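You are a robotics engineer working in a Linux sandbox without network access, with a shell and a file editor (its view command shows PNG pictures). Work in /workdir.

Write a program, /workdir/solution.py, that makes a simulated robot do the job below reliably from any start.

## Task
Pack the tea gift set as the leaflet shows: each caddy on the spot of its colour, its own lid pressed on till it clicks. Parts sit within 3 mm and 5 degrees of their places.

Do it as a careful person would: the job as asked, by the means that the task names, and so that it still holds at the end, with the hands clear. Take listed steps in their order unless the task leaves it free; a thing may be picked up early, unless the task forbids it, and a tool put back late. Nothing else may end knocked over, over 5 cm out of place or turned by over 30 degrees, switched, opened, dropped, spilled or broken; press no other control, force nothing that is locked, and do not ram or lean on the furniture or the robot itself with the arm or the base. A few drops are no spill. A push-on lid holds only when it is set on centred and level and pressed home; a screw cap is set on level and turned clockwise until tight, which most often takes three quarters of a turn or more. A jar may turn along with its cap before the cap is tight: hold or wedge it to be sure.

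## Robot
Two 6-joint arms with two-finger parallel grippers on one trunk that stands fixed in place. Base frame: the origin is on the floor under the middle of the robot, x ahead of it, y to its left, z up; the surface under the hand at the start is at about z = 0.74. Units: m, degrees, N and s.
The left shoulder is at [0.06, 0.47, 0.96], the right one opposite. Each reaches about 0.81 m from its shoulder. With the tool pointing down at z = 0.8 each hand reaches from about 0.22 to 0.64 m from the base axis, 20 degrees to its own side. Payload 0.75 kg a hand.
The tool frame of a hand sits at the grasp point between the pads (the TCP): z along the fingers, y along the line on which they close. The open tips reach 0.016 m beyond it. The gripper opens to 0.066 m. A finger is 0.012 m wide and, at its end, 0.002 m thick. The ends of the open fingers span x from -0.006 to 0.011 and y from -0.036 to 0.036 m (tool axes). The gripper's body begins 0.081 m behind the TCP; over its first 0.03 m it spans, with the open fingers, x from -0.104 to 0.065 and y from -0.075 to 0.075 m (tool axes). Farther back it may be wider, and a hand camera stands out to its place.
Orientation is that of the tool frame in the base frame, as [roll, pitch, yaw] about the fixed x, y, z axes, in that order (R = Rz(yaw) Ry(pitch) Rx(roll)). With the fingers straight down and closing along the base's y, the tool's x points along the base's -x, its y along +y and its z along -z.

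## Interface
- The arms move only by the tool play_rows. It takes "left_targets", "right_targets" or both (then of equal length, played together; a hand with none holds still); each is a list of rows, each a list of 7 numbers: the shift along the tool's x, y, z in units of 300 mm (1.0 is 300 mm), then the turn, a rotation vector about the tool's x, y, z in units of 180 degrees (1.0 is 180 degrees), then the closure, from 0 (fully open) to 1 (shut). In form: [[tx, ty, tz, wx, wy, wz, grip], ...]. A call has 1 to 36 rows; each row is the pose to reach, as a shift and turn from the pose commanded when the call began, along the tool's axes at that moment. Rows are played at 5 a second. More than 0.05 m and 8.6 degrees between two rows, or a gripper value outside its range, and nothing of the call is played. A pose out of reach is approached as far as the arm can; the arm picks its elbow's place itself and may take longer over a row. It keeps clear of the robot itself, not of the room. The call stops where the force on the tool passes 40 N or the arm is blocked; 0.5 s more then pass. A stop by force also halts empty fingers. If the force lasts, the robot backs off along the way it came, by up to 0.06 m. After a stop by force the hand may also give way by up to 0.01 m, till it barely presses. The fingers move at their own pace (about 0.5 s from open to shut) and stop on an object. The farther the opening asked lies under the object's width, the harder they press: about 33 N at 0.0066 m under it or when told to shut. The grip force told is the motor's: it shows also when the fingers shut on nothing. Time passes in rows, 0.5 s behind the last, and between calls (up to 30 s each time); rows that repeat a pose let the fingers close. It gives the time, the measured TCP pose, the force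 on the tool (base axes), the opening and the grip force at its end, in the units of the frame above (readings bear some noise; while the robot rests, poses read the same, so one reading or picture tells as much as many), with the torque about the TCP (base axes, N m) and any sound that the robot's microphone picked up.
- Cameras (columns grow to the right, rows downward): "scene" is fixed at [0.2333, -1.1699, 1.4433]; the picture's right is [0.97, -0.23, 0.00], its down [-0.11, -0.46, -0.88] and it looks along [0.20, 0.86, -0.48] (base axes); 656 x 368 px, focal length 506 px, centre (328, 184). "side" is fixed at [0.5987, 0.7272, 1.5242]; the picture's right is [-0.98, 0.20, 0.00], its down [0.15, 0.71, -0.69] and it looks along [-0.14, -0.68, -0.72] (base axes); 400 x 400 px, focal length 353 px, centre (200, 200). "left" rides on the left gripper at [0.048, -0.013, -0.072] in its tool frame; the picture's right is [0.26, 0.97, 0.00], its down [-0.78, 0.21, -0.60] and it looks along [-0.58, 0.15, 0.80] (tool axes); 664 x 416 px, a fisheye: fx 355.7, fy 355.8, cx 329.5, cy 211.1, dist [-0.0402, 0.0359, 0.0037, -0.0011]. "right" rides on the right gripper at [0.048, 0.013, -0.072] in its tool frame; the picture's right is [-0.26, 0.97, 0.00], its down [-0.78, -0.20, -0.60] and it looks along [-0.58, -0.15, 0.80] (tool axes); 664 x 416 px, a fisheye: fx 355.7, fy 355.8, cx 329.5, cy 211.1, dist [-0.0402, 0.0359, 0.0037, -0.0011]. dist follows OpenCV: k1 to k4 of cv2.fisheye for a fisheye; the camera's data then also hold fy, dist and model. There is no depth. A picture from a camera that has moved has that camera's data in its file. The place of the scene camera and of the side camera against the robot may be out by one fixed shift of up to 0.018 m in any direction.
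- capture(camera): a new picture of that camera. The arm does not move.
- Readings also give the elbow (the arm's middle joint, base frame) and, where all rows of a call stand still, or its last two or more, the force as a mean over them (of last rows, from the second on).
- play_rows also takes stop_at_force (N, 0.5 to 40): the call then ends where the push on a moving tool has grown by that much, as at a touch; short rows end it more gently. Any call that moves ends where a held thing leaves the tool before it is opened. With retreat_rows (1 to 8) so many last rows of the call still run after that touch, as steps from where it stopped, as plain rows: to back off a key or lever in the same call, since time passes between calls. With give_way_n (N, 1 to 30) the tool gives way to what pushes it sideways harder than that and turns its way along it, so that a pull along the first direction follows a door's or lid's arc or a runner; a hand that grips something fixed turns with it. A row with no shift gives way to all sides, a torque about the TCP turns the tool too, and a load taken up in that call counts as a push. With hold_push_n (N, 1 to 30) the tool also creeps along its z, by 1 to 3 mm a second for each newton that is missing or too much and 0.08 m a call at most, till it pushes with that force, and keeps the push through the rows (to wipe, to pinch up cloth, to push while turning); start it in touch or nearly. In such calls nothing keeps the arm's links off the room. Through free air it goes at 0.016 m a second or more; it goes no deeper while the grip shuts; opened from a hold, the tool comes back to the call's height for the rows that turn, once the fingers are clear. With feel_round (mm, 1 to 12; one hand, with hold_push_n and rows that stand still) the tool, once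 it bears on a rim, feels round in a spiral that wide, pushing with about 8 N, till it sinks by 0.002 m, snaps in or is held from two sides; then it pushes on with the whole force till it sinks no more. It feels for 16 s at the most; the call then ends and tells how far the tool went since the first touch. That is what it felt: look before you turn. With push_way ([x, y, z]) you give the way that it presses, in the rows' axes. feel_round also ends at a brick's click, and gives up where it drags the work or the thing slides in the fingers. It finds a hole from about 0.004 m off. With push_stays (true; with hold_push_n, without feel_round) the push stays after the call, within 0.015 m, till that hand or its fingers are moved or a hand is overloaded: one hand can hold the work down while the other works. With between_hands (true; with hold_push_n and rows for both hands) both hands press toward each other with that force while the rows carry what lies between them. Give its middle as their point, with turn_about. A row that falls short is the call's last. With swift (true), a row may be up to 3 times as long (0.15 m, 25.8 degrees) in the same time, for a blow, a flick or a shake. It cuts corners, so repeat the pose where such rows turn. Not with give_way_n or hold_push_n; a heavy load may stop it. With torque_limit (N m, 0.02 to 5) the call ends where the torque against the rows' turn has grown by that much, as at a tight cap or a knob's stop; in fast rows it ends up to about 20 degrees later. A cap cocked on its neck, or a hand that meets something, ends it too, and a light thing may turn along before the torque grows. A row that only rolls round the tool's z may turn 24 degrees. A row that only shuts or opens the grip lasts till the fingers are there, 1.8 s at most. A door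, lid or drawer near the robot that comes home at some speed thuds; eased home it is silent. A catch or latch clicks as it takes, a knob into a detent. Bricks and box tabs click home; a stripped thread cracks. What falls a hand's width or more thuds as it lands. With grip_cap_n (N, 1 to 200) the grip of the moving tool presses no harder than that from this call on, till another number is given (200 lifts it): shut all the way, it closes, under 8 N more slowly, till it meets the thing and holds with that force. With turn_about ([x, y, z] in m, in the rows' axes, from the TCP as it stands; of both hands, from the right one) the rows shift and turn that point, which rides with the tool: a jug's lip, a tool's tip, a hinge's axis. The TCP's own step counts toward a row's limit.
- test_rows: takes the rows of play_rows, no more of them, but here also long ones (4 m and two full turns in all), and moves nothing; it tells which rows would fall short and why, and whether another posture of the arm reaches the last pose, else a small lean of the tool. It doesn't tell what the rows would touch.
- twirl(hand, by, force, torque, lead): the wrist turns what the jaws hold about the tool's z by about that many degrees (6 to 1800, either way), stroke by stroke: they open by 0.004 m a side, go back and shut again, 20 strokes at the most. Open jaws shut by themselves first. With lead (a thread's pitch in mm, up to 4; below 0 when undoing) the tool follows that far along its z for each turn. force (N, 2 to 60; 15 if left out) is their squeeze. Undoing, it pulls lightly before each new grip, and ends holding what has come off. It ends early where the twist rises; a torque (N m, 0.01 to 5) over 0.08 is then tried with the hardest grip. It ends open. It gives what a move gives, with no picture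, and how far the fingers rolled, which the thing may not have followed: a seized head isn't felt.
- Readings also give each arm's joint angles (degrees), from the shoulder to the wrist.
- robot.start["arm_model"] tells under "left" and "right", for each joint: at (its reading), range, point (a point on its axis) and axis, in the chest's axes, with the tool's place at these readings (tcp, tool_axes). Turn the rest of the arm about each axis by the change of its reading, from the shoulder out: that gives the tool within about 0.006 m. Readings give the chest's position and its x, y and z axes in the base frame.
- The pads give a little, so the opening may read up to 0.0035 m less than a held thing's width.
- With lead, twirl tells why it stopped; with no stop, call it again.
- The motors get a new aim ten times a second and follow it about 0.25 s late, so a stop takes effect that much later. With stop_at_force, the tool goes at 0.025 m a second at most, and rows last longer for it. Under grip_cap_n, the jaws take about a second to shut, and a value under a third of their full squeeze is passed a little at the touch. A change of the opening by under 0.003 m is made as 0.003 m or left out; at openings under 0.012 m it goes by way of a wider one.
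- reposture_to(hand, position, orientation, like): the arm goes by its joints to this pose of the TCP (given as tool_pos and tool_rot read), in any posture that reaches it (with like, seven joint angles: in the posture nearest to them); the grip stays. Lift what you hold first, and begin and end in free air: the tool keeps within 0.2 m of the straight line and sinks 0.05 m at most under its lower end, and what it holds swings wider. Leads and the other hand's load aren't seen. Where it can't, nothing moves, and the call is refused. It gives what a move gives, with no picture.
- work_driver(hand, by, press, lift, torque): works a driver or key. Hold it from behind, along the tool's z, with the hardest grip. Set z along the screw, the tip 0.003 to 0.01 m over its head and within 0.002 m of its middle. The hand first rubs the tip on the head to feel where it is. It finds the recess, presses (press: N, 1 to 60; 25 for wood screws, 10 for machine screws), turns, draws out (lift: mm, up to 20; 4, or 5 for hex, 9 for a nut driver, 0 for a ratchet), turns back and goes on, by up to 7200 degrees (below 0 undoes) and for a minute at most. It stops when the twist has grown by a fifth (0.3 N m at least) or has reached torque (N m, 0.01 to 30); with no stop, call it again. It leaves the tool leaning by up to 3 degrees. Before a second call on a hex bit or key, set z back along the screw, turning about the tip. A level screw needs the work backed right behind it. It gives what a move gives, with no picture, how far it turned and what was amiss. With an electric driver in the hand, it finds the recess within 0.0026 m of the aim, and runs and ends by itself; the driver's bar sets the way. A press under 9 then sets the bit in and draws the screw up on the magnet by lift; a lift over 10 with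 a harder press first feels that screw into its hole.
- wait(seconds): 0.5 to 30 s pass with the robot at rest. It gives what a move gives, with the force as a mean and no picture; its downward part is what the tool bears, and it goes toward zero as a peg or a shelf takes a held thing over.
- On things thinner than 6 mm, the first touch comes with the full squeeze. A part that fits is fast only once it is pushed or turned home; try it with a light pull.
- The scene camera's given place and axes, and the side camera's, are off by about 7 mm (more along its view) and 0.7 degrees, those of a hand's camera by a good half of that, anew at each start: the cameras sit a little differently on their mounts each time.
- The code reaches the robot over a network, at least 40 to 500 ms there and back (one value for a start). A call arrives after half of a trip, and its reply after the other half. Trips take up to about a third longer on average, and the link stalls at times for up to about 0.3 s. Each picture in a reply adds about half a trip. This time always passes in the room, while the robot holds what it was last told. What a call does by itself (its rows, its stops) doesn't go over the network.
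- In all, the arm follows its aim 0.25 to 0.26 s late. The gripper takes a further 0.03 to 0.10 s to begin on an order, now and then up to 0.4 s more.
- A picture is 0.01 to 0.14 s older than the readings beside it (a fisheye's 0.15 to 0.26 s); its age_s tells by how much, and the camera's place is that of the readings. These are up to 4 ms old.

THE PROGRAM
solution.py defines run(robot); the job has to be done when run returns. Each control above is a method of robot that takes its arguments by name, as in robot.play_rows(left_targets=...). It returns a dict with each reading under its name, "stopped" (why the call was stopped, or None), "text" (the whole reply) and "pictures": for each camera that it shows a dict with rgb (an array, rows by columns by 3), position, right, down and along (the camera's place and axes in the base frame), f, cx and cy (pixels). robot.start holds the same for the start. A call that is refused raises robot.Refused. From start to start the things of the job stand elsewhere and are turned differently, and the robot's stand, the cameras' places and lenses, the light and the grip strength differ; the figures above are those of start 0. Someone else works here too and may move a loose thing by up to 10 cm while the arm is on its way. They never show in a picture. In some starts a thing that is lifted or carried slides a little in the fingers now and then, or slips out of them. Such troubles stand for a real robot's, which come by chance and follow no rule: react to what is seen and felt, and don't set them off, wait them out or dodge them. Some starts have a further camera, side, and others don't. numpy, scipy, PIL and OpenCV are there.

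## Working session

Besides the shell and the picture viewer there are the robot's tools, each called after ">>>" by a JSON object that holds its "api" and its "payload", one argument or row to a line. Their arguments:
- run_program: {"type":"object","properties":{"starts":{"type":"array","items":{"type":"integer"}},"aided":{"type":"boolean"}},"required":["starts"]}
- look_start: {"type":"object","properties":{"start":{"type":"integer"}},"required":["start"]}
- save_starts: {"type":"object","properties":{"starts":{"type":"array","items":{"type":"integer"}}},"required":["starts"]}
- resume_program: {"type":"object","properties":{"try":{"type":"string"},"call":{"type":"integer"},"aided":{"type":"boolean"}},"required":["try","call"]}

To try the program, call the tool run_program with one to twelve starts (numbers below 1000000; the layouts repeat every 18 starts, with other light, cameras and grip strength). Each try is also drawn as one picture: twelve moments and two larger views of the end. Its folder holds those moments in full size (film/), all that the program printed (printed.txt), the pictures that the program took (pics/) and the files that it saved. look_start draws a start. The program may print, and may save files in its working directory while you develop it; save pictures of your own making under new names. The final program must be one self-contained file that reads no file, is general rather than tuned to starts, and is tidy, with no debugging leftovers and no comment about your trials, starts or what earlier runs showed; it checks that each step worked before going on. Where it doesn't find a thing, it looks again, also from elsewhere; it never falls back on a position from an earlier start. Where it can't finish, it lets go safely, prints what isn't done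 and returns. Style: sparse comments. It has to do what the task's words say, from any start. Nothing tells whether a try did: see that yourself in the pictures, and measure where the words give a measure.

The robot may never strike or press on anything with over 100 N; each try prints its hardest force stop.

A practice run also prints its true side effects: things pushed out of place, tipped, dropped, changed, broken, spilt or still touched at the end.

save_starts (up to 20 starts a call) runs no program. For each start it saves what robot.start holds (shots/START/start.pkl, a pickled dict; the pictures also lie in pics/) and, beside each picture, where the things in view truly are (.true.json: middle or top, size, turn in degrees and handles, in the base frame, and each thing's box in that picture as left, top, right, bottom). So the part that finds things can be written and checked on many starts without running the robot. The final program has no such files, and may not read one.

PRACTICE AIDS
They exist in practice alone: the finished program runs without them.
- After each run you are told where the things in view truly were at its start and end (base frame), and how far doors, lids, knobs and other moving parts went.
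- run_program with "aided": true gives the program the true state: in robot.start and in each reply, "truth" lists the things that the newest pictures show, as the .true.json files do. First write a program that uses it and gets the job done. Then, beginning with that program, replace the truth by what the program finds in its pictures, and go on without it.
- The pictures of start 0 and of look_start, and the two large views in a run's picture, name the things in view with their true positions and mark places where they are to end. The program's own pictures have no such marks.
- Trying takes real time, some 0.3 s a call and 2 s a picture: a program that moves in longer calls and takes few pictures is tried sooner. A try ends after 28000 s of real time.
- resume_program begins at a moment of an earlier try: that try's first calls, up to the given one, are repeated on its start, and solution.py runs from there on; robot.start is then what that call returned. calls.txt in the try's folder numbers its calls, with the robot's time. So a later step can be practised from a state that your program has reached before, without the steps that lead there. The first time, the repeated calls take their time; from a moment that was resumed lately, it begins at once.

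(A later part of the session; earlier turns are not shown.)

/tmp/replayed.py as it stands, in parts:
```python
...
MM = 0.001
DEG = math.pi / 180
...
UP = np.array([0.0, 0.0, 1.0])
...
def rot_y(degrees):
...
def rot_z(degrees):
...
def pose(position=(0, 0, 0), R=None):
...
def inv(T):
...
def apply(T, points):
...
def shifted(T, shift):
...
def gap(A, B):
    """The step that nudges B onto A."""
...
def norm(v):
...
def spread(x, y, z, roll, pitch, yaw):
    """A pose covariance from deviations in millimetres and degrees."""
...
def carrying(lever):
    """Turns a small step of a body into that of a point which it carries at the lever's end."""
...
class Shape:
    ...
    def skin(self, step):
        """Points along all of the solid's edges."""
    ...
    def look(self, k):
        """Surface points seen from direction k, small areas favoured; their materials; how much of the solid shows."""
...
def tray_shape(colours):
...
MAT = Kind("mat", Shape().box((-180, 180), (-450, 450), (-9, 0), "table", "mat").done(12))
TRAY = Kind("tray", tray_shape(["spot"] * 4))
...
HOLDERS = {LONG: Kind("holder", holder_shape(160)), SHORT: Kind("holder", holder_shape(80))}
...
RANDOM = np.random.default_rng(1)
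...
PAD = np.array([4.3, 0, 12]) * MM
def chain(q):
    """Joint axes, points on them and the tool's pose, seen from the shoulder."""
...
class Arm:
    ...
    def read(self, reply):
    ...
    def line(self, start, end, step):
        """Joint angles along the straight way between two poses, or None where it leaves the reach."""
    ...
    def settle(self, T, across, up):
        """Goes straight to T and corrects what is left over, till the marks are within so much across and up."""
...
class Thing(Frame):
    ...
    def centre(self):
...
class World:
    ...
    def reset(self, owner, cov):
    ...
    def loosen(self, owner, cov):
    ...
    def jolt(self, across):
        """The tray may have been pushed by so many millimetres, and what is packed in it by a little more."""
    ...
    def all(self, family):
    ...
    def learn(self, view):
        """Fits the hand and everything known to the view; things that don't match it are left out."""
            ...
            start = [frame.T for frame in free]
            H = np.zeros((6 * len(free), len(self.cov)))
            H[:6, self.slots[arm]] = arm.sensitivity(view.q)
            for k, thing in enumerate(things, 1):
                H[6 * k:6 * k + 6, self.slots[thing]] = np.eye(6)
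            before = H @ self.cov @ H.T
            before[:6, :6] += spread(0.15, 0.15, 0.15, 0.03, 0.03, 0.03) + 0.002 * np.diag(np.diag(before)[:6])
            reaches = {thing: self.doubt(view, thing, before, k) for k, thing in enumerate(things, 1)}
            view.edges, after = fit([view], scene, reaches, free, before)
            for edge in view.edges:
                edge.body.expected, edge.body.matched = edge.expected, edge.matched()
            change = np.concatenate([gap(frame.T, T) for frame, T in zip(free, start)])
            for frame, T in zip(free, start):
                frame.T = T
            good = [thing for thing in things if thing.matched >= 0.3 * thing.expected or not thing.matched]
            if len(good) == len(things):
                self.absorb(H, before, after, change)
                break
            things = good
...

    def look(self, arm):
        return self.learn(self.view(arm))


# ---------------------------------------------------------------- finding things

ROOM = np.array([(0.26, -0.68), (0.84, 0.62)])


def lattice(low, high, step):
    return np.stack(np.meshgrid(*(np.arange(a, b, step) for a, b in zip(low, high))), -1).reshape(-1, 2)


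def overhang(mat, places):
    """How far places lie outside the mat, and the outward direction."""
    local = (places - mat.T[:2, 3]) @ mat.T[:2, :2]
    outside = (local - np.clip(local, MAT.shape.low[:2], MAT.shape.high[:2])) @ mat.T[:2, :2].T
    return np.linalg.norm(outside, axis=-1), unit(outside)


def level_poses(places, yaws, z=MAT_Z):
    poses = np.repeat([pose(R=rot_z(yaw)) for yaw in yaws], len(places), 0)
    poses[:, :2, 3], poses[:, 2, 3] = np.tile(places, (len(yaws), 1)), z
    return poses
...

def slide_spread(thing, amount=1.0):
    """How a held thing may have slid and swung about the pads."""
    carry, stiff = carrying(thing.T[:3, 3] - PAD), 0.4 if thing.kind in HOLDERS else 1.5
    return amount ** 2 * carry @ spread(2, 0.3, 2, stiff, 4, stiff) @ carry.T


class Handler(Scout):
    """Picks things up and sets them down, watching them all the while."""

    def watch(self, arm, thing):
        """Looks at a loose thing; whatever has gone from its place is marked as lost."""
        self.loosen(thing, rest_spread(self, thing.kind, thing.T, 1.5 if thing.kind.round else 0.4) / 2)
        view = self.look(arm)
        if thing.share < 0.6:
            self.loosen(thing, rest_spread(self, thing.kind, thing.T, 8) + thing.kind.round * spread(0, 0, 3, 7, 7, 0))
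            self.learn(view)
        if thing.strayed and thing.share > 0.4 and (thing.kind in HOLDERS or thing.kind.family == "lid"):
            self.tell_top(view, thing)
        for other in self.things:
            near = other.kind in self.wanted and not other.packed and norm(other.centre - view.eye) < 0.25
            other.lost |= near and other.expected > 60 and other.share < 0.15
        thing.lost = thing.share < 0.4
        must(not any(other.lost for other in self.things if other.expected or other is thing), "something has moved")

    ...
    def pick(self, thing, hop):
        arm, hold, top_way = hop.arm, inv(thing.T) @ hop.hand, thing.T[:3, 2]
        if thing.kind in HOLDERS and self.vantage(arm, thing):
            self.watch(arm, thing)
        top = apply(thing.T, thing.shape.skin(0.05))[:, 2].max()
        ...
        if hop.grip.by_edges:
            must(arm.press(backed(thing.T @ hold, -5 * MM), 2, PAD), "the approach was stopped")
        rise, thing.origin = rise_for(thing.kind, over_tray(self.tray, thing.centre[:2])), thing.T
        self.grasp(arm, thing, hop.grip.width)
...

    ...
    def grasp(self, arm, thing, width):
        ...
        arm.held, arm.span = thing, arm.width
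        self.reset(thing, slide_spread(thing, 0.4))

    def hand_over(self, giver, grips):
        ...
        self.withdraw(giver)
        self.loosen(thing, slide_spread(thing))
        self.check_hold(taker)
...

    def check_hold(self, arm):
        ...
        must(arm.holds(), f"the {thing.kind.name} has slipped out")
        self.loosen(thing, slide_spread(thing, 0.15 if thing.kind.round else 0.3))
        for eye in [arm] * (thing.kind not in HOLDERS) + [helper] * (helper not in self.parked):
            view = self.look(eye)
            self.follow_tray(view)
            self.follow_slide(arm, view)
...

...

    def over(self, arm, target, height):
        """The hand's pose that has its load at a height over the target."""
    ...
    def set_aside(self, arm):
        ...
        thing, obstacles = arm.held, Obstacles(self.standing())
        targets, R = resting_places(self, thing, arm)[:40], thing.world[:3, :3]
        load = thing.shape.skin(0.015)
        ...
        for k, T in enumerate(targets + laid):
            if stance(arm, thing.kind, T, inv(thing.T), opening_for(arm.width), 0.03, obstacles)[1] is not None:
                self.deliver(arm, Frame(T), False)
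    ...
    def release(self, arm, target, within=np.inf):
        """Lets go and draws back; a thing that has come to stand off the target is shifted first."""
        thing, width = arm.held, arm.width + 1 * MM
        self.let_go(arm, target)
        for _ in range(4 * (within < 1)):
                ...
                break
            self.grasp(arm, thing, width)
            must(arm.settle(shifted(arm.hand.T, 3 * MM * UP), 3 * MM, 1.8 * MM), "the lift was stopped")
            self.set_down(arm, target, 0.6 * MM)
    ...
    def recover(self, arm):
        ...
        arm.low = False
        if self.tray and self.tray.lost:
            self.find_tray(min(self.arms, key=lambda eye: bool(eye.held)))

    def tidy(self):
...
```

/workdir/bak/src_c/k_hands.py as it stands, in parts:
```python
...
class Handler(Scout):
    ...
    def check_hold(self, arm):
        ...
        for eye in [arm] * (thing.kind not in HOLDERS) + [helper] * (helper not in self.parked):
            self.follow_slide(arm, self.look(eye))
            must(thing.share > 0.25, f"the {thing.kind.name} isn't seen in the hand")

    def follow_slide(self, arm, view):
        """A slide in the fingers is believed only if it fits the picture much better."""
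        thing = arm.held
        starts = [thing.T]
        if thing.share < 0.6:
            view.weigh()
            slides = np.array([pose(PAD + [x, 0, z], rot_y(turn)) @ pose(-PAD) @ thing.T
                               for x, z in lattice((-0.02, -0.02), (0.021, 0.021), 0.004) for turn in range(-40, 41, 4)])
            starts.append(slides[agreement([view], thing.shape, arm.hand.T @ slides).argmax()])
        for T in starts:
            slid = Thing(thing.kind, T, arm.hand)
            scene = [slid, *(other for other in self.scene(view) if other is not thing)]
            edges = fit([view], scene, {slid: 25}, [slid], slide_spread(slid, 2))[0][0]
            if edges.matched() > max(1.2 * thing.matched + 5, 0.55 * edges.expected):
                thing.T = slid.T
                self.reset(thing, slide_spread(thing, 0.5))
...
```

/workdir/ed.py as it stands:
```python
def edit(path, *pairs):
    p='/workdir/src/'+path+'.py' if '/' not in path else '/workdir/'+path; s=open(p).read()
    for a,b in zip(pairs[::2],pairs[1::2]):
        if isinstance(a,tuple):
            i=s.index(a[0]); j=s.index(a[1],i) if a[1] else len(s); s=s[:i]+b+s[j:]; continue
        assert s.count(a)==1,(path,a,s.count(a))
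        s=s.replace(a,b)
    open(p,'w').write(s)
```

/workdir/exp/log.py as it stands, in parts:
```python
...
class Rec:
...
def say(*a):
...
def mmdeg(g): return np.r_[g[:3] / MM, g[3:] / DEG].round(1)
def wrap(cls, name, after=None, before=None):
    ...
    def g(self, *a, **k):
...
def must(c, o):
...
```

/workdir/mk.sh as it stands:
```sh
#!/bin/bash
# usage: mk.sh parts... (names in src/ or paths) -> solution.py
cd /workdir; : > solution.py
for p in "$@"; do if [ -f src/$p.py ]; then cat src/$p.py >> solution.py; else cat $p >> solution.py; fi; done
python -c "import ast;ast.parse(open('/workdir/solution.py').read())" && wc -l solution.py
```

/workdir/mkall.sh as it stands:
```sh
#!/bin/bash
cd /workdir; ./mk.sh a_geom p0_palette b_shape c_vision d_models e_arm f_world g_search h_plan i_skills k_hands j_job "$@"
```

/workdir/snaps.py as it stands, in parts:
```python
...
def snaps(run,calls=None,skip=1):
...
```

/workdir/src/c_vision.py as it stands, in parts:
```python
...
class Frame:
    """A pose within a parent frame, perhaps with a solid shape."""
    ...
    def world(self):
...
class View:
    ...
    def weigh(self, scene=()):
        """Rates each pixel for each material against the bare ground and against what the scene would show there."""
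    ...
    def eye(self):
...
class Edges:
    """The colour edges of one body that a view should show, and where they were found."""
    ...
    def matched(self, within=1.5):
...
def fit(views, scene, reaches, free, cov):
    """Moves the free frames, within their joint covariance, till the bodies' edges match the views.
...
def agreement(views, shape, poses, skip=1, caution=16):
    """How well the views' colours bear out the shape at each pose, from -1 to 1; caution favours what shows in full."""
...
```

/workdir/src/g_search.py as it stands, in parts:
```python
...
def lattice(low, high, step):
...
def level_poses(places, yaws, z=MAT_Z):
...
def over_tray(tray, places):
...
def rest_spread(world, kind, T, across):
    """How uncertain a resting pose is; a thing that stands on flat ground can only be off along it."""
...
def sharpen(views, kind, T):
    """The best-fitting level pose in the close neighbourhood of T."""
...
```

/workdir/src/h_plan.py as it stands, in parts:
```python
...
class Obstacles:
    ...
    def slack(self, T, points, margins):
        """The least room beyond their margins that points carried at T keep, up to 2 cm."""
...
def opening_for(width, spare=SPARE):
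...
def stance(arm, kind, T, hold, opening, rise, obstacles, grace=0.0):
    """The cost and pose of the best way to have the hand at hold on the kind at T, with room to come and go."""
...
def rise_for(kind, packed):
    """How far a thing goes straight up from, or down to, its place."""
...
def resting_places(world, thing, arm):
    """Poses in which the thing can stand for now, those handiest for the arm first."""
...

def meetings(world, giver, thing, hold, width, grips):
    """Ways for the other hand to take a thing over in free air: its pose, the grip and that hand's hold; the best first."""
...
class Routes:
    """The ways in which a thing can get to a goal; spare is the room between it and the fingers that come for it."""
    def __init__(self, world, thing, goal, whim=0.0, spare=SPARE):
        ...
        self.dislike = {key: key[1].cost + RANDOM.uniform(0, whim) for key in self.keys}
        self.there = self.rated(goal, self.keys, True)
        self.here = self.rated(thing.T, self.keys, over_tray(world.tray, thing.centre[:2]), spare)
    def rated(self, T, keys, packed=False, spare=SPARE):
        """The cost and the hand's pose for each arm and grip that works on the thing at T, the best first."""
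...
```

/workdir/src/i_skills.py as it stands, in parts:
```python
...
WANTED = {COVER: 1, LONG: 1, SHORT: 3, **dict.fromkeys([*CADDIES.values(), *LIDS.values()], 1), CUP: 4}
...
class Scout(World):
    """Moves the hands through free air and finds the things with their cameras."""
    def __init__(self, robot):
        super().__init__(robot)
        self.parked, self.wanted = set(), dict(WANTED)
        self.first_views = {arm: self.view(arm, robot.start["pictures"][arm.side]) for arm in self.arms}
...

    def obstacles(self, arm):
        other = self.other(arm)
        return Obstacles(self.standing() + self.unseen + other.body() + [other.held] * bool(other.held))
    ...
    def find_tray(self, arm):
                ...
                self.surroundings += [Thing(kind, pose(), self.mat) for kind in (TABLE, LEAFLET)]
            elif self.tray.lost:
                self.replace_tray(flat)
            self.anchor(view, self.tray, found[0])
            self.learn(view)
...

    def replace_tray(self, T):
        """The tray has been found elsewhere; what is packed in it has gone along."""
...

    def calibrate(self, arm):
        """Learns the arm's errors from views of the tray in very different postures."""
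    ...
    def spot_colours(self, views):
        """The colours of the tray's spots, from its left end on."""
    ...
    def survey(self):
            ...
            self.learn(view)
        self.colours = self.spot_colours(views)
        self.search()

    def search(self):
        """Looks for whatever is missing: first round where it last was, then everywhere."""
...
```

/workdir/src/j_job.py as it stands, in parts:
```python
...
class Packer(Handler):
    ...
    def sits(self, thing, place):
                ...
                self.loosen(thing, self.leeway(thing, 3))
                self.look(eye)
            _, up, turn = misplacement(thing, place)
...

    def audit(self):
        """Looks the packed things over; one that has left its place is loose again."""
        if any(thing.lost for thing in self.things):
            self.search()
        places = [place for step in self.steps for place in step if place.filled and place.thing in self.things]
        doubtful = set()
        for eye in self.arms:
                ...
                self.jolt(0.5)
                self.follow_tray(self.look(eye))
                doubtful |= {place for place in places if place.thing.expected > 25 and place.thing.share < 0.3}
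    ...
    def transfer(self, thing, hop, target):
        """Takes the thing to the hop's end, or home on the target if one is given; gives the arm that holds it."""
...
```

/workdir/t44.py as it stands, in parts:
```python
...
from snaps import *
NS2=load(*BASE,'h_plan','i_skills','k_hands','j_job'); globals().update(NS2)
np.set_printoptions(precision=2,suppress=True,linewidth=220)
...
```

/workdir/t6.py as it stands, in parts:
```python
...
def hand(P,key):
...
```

```bash
cd /workdir && cat > /tmp/e1.py <<'EOF'
from ed import edit
edit('f_world',
 '''            view.edges, after = fit([view], scene, reaches, free, before)
            for edge in view.edges:
''','''            edges, after = fit([view], scene, reaches, free, before)
            for edge in edges:
''',
 '''    def look(self, arm):
        return self.learn(self.view(arm))
''','''    def better_fit(self, view, thing, starts, leeway, share, riders=()):
        """A pose near one of the starts that fits the view much better than the thing's own does, or None."""
        best, least = None, 1.2 * thing.matched + 5
        others = [body for body in self.scene(view) if body is not thing and body not in riders]
        for T in starts:
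            trial = Frame(T, thing.parent, thing.shape)
            scene = [trial, *(Frame(inv(thing.T) @ rider.T, trial, rider.shape) for rider in riders), *others]
            edges = fit([view], scene, {trial: 25}, [trial], leeway(T))[0][0]
            if edges.matched() > max(least, share * edges.expected):
                best, least = trial.T, edges.matched()
        return best
''')
edit('i_skills',
 "self.parked, self.wanted = set(), dict(WANTED)","self.parked, self.wanted, self.colours = set(), dict(WANTED), None",
 '''    def obstacles(self, arm):
''','''    def look(self, arm):
        view, tray = self.learn(self.view(arm)), self.tray
        if self.colours and tray.expected > 60 and tray.share < 0.6 and norm(tray.centre - view.eye) < 0.35:
            self.follow_tray(view)
        return view

    def follow_tray(self, view):
        """Seeks the tray round where it was; what is packed in it goes along."""
        tray, load = self.tray, [thing for thing in self.things if thing.packed]
        view.weigh()
        near = tray.T @ level_poses(lattice((-0.12, -0.12), (0.121, 0.121), 0.01), range(-30, 31, 5), 0)
        starts = [tray.T, sharpen([view], TRAY, near[agreement([view], tray.shape, near, 3).argmax()])]
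        T = self.better_fit(view, tray, starts, lambda _: spread(8, 8, 0.01, 0.001, 0.001, 3), 0.6, load)
        if T is not None:
            move, distance = T @ inv(tray.T), norm(gap(T, tray.T)[:3])
            for thing in (tray, *load):
                thing.T = move @ thing.T
            self.jolt(2)
            self.learn(view)
            must(distance < 8 * MM, "the tray has moved")

    def obstacles(self, arm):
''',
 '''            elif self.tray.lost:
                self.replace_tray(flat)
''','',
 ('    def replace_tray(','    def calibrate('),'',
 '''        self.colours = self.spot_colours(views)
''','''        self.colours = self.spot_colours(views)
        self.tray.shape = tray_shape(self.colours)
''')
edit('k_hands',
 ('def slide_spread(','class Handler'),'''def slide_spread(kind, T, amount=1.0):
    """How a thing held at T may have slid and swung about the pads."""
    carry, stiff = carrying(T[:3, 3] - PAD), 0.4 if kind in HOLDERS else 1.5
    return amount ** 2 * carry @ spread(2, 0.3, 2, stiff, 4, stiff) @ carry.T


''',
 ('''        if thing.share < 0.6:
            self.loosen(thing, rest_spread(self, thing.kind, thing.T, 8)''','        if thing.strayed and'),
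 '''        if thing.share < 0.6:
            leeway = rest_spread(self, thing.kind, thing.T, 8) + thing.kind.round * spread(0, 0, 3, 7, 7, 0)
            if self.better_fit(view, thing, [thing.T], lambda _: leeway, 0.4) is not None:
                self.loosen(thing, leeway)
                self.learn(view)
''',
 "rise, thing.origin = rise_for(thing.kind, over_tray(self.tray, thing.centre[:2])), thing.T","rise = rise_for(thing.kind, over_tray(self.tray, thing.centre[:2]))",
 "self.reset(thing, slide_spread(thing, 0.4))","self.reset(thing, slide_spread(thing.kind, thing.T, 0.4))",
 "self.loosen(thing, slide_spread(thing))","self.loosen(thing, slide_spread(thing.kind, thing.T))",
 "slide_spread(thing, 0.15 if thing.kind.round else 0.3)","slide_spread(thing.kind, thing.T, 0.15 if thing.kind.round else 0.3)",
 ('''            view = self.look(eye)
            self.follow_tray(view)''','    def over('),
 '''            self.follow_slide(arm, self.look(eye))
            must(thing.share > 0.25, f"the {thing.kind.name} isn't seen in the hand")

    def follow_slide(self, arm, view):
        thing = arm.held
        starts = [thing.T]
        if thing.share < 0.6:
            view.weigh()
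            slides = np.array([pose(PAD + [x, 0, z], rot_y(turn)) @ pose(-PAD) @ thing.T
                               for x, z in lattice((-0.02, -0.02), (0.021, 0.021), 0.004) for turn in range(-40, 41, 4)])
            starts.append(slides[agreement([view], thing.shape, arm.hand.T @ slides).argmax()])
        T = self.better_fit(view, thing, starts, lambda start: slide_spread(thing.kind, start, 2), 0.55)
        if T is not None:
            thing.T = T
            self.reset(thing, slide_spread(thing.kind, T, 0.5))
            self.learn(view)

''',
 ('        targets, R = resting_places(self, thing, arm)[:40]','            if stance(arm, thing.kind, T, inv(thing.T), opening_for(arm.width), 0.03'),
 '''        targets = resting_places(self, thing, arm)[:40]
        for k, T in enumerate(itertools.chain(targets, laid_poses(self, thing, obstacles))):
''',
 '''        thing, width = arm.held, arm.width + 1 * MM
''','''        thing, width, pads = arm.held, arm.width + 1 * MM, apply(inv(arm.held.T), PAD)
''',
 '''            self.grasp(arm, thing, width)
            must(arm.settle(shifted(arm.hand.T, 3''','''            arm.settle(shifted(arm.hand.T, apply(thing.T, pads) - apply(arm.hand.T, PAD)), 3.5 * MM, 2.5 * MM)
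            self.grasp(arm, thing, width)
            must(arm.settle(shifted(arm.hand.T, 3''',
 '''        if self.tray and self.tray.lost:
            self.find_tray(min(self.arms, key=lambda eye: bool(eye.held)))
''','')
edit('h_plan',
 '''def meetings(''','''def laid_poses(world, thing, obstacles):
    """Poses in which a held thing, tilted as it is, can be laid down with room around it."""
    load = thing.shape.skin(0.015)
    for aside in np.linspace(0.3, 0.58, 800):
        x, y, yaw = RANDOM.uniform((-0.15, -aside, -90), (0.15, aside, 90))
        R = rot_z(yaw) @ thing.world[:3, :3]
        T = pose(apply(world.mat.T, [x, y, 0]) - [*(R @ thing.shape.middle)[:2], (load @ R[2]).min()], R)
        if obstacles.slack(shifted(T, 8 * MM * UP), load, np.zeros(len(load))) > 7 * MM:
            yield T


def meetings(''',
 "self.there = self.rated(goal, self.keys, True)","self.there = self.rated(goal, self.keys, over_tray(world.tray, goal[:2, 3]))")
edit('j_job',
 '''    def audit(self):
''','''    def uncover(self):
        """A cover that lies loose on or by the tray is put back, so that the packed things can be seen."""
        for cover in self.all("cover"):
            near = norm(cover.centre - self.tray.centre) < 0.25 and norm(cover.T[:3, 3] - cover.origin[:3, 3]) > 0.05
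            hop = near and not (cover.packed or cover.lost) and Routes(self, cover, cover.origin).best()
            if hop:
                self.transfer(cover, hop, None)

    def audit(self):
''',
 '''            self.search()
        places = [''','''            self.search()
        self.uncover()
        places = [''',
 "self.follow_tray(self.look(eye))","self.look(eye)")
EOF
python /tmp/e1.py && grep -n "slide_spread\|\.edges\|\.origin\|tray.lost" src/[a-k]_*.py exp/*.py | grep -v old_ | cut -c1-170; cat replay.py
```

```text
src/f_world.py:12:        self.kind, self.origin = kind, T
src/h_plan.py:232:        return [thing.origin]
src/j_job.py:59:            near = norm(cover.centre - self.tray.centre) < 0.25 and norm(cover.T[:3, 3] - cover.origin[:3, 3]) > 0.05
src/j_job.py:60:            hop = near and not (cover.packed or cover.lost) and Routes(self, cover, cover.origin).best()
src/k_hands.py:25:def slide_spread(kind, T, amount=1.0):
src/k_hands.py:103:        self.reset(thing, slide_spread(thing.kind, thing.T, 0.4))
src/k_hands.py:125:        self.loosen(thing, slide_spread(thing.kind, thing.T))
src/k_hands.py:133:        self.loosen(thing, slide_spread(thing.kind, thing.T, 0.15 if thing.kind.round else 0.3))
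src/k_hands.py:146:        T = self.better_fit(view, thing, starts, lambda start: slide_spread(thing.kind, start, 2), 0.55)
src/k_hands.py:149:            self.reset(thing, slide_spread(thing.kind, T, 0.5))
"""Replays a run's calls offline. own=True uses the run's own solution.py, else the current src."""
import pickle,glob,os,sys,re,numpy as np,cv2
from dev import drawv
from mont import montage
class End(BaseException): pass
def tag(name):
    f=sys._getframe(2); N=[]
    while f: N.append(f.f_code.co_name); f=f.f_back
    N=[n for n in N[::-1] if n in ('survey','search','pick','place','recover','inspect','watch','travel','settle','jaws','check_hold','carry','line_up','press','rest','release','withdraw','park','sync','sits','vantage','audit')]
    return (name,*N)
class Replay:
    class Refused(Exception): pass
    def __init__(s,run,upto=10**9):
        s.start,s.log=pickle.load(open(run+'/calls.pkl','rb')); s.i=0; s.upto=upto; s.own=True; s.seen=[]; s.tags=[l[2].get('tag') for l in s.log]
        s.files={}; fs=sorted(f for f in glob.glob(run+'/pics/*.png') if not os.path.basename(f).startswith('000')); fs.sort(key=lambda f:int(os.path.basename(f).split('_')[0])); k=0
        for i,(n,kw,rep) in enumerate(s.log):
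            for c in rep['pictures']: s.files[i,c]=fs[k]; k+=1
    def reply(s,i):
        n,kw,rep=s.log[i]
        return {**rep,'pictures':{c:{**p,'rgb':cv2.imread(s.files[i,c])[:,:,::-1].copy()} for c,p in rep['pictures'].items()}}
    def __getattr__(s,name):
        def call(**k):
            t=tag(name)
            if s.own: s.seen.append(t)
            elif s.i<len(s.log) and s.tags[s.i]!=t:
                same=[j for j in range(s.i-1,max(s.i-8,0),-1) if s.tags[j]==t]
                ahead=[j for j in range(s.i,min(s.i+14,len(s.log))) if s.tags[j]==t]
                if same and all(x[0]==t[0] or x[1:3]==t[1:3] for x in s.tags[same[0]:s.i]) and len({x[1:3] for x in s.tags[same[0]:s.i]})==1:
                    return s.reply(max(j for j in range(s.i) if s.log[j][0]==name))
                if not ahead: print('DIVERGED at',s.i+1,t,s.tags[s.i]); raise End
                s.i=ahead[0]
            if s.i>=min(len(s.log),s.upto): raise End
            if s.log[s.i][0]!=name: print('DIVERGED at',s.i+1,name,s.log[s.i][0]); raise End
            s.i+=1; return s.reply(s.i-1)
        return call
def namespace(run,own=True,extra=('exp/log.py',)):
    ns={'NOFILE':1}
    if own: src=open(run+'/solution.py').read()
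    else: src=''.join(open(f'/workdir/src/{p}.py').read() for p in open('/workdir/mkall.sh').read().split('mk.sh')[1].split('"')[0].split())+''.join(open('/workdir/'+e).read() for e in extra)
    cwd=os.getcwd(); os.chdir(run); open('/tmp/replayed.py','w').write(src)
    exec(compile(src,'/tmp/replayed.py','exec'),ns); os.chdir(cwd)
    return ns
def play(run,upto=10**9,own=True,draw=(),quiet=True,ns=None,hook=None,scale=1.5):
    ns=ns or namespace(run,own); R=Replay(run,upto); shots={}; box={}
    if not own:
        R.own=False
        if R.tags[0] is None:
            if not os.path.exists(run+'/tags.pkl'):
                n0=namespace(run); n0['say']=lambda *a:None; n0['print']=lambda *a:None; R0=Replay(run)
                try: n0['run'](R0)
                except End: pass
                pickle.dump(R0.seen,open(run+'/tags.pkl','wb'))
            R.tags=pickle.load(open(run+'/tags.pkl','rb')); R.log=R.log[:len(R.tags)]
    ns['POS']=R
    if quiet: ns['say']=lambda *a:None
    W=ns['World']; learn=W.learn; init=W.__init__
    def init2(self,*a): box['w']=self; init(self,*a)
    def learn2(self,view,*a,**k):
        r=learn(self,view,*a,**k); box['view']=view
        if R.i in draw: shots[R.i]=drawv(view,getattr(view,'edges',[]),scale)
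        if hook: hook(R.i,self,view)
        return r
    W.learn=learn2; W.__init__=init2
    try: ns['run'](R)
    except End: pass
    W.learn=learn; W.__init__=init
    return ns,box.get('w'),box.get('view'),shots
if __name__=='__main__':
    run=sys.argv[1]; draw=[int(a) for a in sys.argv[2].split(',')]; own='cur' not in sys.argv
    ns,w,v,shots=play(run,max(draw),own,draw,quiet='say' not in sys.argv,scale=1.5 if len(draw)<=4 else 1)
    montage(list(shots.values()),2 if len(shots)<=4 else 3,'v/r.png',1.0,list(shots))
```

```bash
cd /workdir && cat > t63.py <<'EOF'
"""follow_tray on recorded views"""
from snaps import *
import time,glob,re
for run in [r for g in sys.argv[1:] if g[0]!='-' for r in sorted(glob.glob(g))]:
    L=open(run+'/dev.txt').read().split('\n'); line=next(l for l in L if ' MAT ' in l)
    first=int(line[1:].split()[0]); colours=re.findall(r"'(\w+)'",line)[:4]; shape=tray_shape(colours)
    n=low=0; out=[]; t0=time.time()
    for v in snaps(run):
        if v.call<=first: continue
        tray=next(t for t in v.things if t.kind is TRAY); tray.shape=shape
        if norm(tray.centre-v.eye)>0.35 or tray not in v.scene: continue
        e=Edges(v,tray,v.scene,4); old=(tray.matched,tray.expected); tray.expected,tray.matched=e.expected,e.matched()
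        n+=1
        if tray.expected<=60 or tray.share>=0.6: continue
        low+=1
        w=Scout.__new__(Scout); w.tray,w.things=tray,v.things; w.scene=lambda view:view.scene; w.jolt=w.learn=lambda *a:None
        T0=tray.T; b=(tray.matched,tray.expected)
        try: w.follow_tray(v)
        except Trouble: pass
        if tray.T is not T0:
            e=Edges(v,tray,v.scene,4); g=gap(tray.T,T0)
            out.append(f'{v.call}:{b[0]}/{b[1]}->{e.matched()}/{e.expected} ({g[0]*1e3:.1f},{g[1]*1e3:.1f},{g[5]/DEG:.1f})')
        elif '-v' in sys.argv: out.append(f'{v.call}:{b[0]}/{b[1]} was {old}')
    print(run,n,'low',low,f'{time.time()-t0:.0f}s',*out,flush=True)
EOF
export OMP_NUM_THREADS=1; timeout 560 python t63.py runs/027_start2013 runs/027_start2002 runs/027_start1063 -v
```

```text
runs/027_start2013 22 low 20 12s 59:145/465->401/421 (-12.2,64.8,0.3) 61:93/299->206/220 (-12.2,64.8,0.1) 63:141/361->334/347 (-12.3,64.8,0.1) 65:80/247 was (99, 250) 67:104/348->312/320 (-12.3,64.9,0.0) 69:81/358->252/259 (-12.2,65.3,0.1) 71:48/312->265/269 (-12.0,64.9,0.1) 73:31/177->81/84 (-12.5,64.9,0.1) 75:0/85 was (0, 84) 87:95/273->258/271 (-12.2,65.0,0.1) 93:69/125 was (109, 125) 97:68/267->279/292 (-12.2,64.6,0.1) 104:60/234->257/272 (-12.3,64.7,0.1) 106:66/235->247/273 (-12.4,64.8,0.1) 111:74/279->253/263 (-12.4,64.8,0.1) 114:72/242->216/226 (-12.4,64.8,0.0) 116:74/239->212/230 (-12.3,64.8,0.0) 121:41/279->273/279 (-12.2,65.0,-0.1) 128:20/221->225/231 (-12.3,64.8,-0.1) 130:21/191->197/208 (-12.3,64.9,-0.1)
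runs/027_start2002 134 low 3 7s 144:37/67 was (40, 66) 149:53/89 was (55, 89) 353:43/74 was (51, 75)
runs/027_start1063 151 low 3 7s 606:17/147 was (16, 151) 608:22/140 was (41, 140) 610:59/175 was (61, 174)
```

```bash
cd /workdir && export OMP_NUM_THREADS=1; timeout 570 python t63.py 'runs/023*' 'runs/027_start200[378]' 'runs/027_start106[289]' runs/027_start1079 2>&1 | cut -c1-400
```

```text
runs/023_start208 139 low 0 6s
runs/023_start209 155 low 2 8s
runs/023_start210 127 low 5 9s
runs/023_start211 70 low 1 5s
runs/023_start212 136 low 0 7s
runs/023_start213 132 low 0 6s
runs/023_start214 143 low 1 7s
runs/023_start215 129 low 0 8s
runs/023_start217 133 low 6 9s
runs/023_start219 152 low 0 7s
runs/027_start2003 132 low 0 6s
runs/027_start2007 134 low 4 8s
runs/027_start2008 136 low 0 6s
runs/027_start1062 154 low 4 9s
runs/027_start1068 154 low 3 8s
runs/027_start1069 141 low 0 6s
runs/027_start1079 144 low 3 8s
```

```bash
cd /workdir && cat >> exp/log.py <<'EOF'
wrap(Scout, 'follow_tray', before=lambda w, v: (w.tray.T, w.tray.matched, w.tray.expected), after=lambda w, b, r, v: w.tray.T is not b[0] and say('TRAY', b[1:], mmdeg(gap(w.tray.T, b[0]))))
EOF
cat exp/drop.py | head -60; ./mkall.sh exp/log.py exp/drop.py && python -c "import ast;ast.parse(open('solution.py').read())" && python -m pyflakes solution.py 2>/dev/null | head
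```

```text
# ---- dev only: lets go of chosen things in transit, to practise picking them up again
_K = (START // 18) % 10 if 900 <= START < 2000 else -1
_RNG = np.random.default_rng(START)
_STEPS = {0: [0], 1: [2, 3], 2: [4], 3: [5], 4: [0, 1, 2], 5: [0, 1, 4], 6: [0, 1], 7: [2, 3], 8: [4]}.get(_K, range(6))
_PLAN = {0: {'long divider': [0]}, 6: {'short divider': [0, 2]},  1: {'lid': [0, 2, 4], 'caddy': [2]}, 2: {'cup': [0, 3, 6]}, 3: {'cover': [0, 2]},
         4: {'caddy': [0, 2, 5]}, 9: {'cover': [0]}, 5: {'cup': [0, 3]}}.get(_K, {})
_COUNT, _ARMED = collections.Counter(), []
_FLIP = {7: ['lid'], 8: ['cup']}.get(_K, [])
_grips = grips_for
def grips_for(kind, tumbled=False):
    G = _grips(kind, tumbled)
    for g in G:
        if _FLIP and kind.family == _FLIP[0]: g.cost = abs(180 - tilt_of(g.T) - 47) / 10 + 3 * (g.T[0, 2] < 0)
    return G
def _flip_pose(w, arm):
    P, room = free_places(w, arm.held); P = P[room > .04]; O = []; ob = Obstacles(w.standing()); skin = hand_skin(OPEN)
    for _ in range(120000):
        T = arm.true(_RNG.uniform(LIMITS[:, 0] + .05, LIMITS[:, 1] - .05) * [.5, 1, 1, 1, 1, 1])
        if T[2, 3] < MAT_Z + .16 and tilt_of(T @ arm.held.T) > 112 and np.linalg.norm(P[:, :2] - T[:2, 3], axis=1).min() < .025 and ob.slack(T, *skin) > .01: O.append((T[2, 3] - tilt_of(T @ arm.held.T) / 1000, T))
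    say('flip poses', len(O))
    return next((T for _, T in sorted(O, key=lambda o: o[0]) if way_to(arm, T, w.obstacles(arm))), None)
def _trim(w, b, r):
    w.steps = [w.steps[k] for k in _STEPS]
    if _K in (7, 8): w.steps = [[s[START % 4]] for s in w.steps]
wrap(Packer, 'read_tray', after=_trim)
def _arm_drop(w, arm, target, rise):
    f = arm.held.kind.family
    if _FLIP and f == _FLIP[0]:
        _FLIP.clear()
        T = _flip_pose(w, arm)
        if T is not None:
            w.travel(arm, T); say('DROP flipped', tilt_of(arm.held.world)); arm.jaws(OPEN); arm.jaws(OPEN); must(False, 'dev drop')
    if _COUNT[f] in _PLAN.get(f, []): _ARMED[:] = [arm]
    _COUNT[f] += 1
wrap(Handler, 'carry', before=_arm_drop)
_getattr = Rec.__getattr__
def _dropping(s, n):
    call = _getattr(s, n)
    if n != 'play_rows' or not _ARMED: return call
    def play(**k):
        arm = _ARMED[0]; key = arm.side + '_targets'
        if key not in k or not arm.held: return call(**k)
        _ARMED.clear(); rows = k[key]; r = int(_RNG.integers(5, max(6, min(20, len(rows) - 3))))
        if _K == 9: r = int(_RNG.integers(len(rows) - 13, len(rows) - 4))
        rows = [row[:6] + [closure(arm.width + 0.012) if i >= r else row[6]] for i, row in enumerate(rows[:r + 3])]
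        rep = call(**{key: rows}); say('DROP', arm.held.kind.name, 'row', r, 'of', len(k[key]), 'at', (np.array(rep[arm.side + '_tool_pos']) * 1e3).round())
        s.log[-1][2]['stopped'] = 'dev drop'
        return {**rep, 'stopped': 'dev drop'}
    return play
Rec.__getattr__ = _dropping
wrap(Handler, 'hand_over', before=lambda w, g, grips: say('HAND OVER', g.held.kind.name), after=lambda w, b, r, *a: say(' handed over'))
wrap(Handler, 'set_aside', before=lambda w, a: say('SET ASIDE', a.held.kind.name))
wrap(Packer, 'make_room', before=lambda w, th: say('MAKE ROOM', th.kind.name))
wrap(Scout, 'discover', after=lambda w, b, r, *a, **k: say(' truth', [(t['name'][:9], *np.round(np.array(t['centre']) * 1e3).astype(int).tolist(), t['tilt']) for t in REC.truth or [] if t['tilt'] > 25 and 'lid' in t['name'] or t['tilt'] > 3 and 'div' in t['name'] or t['tilt'] > 25]))
2567 solution.py
```

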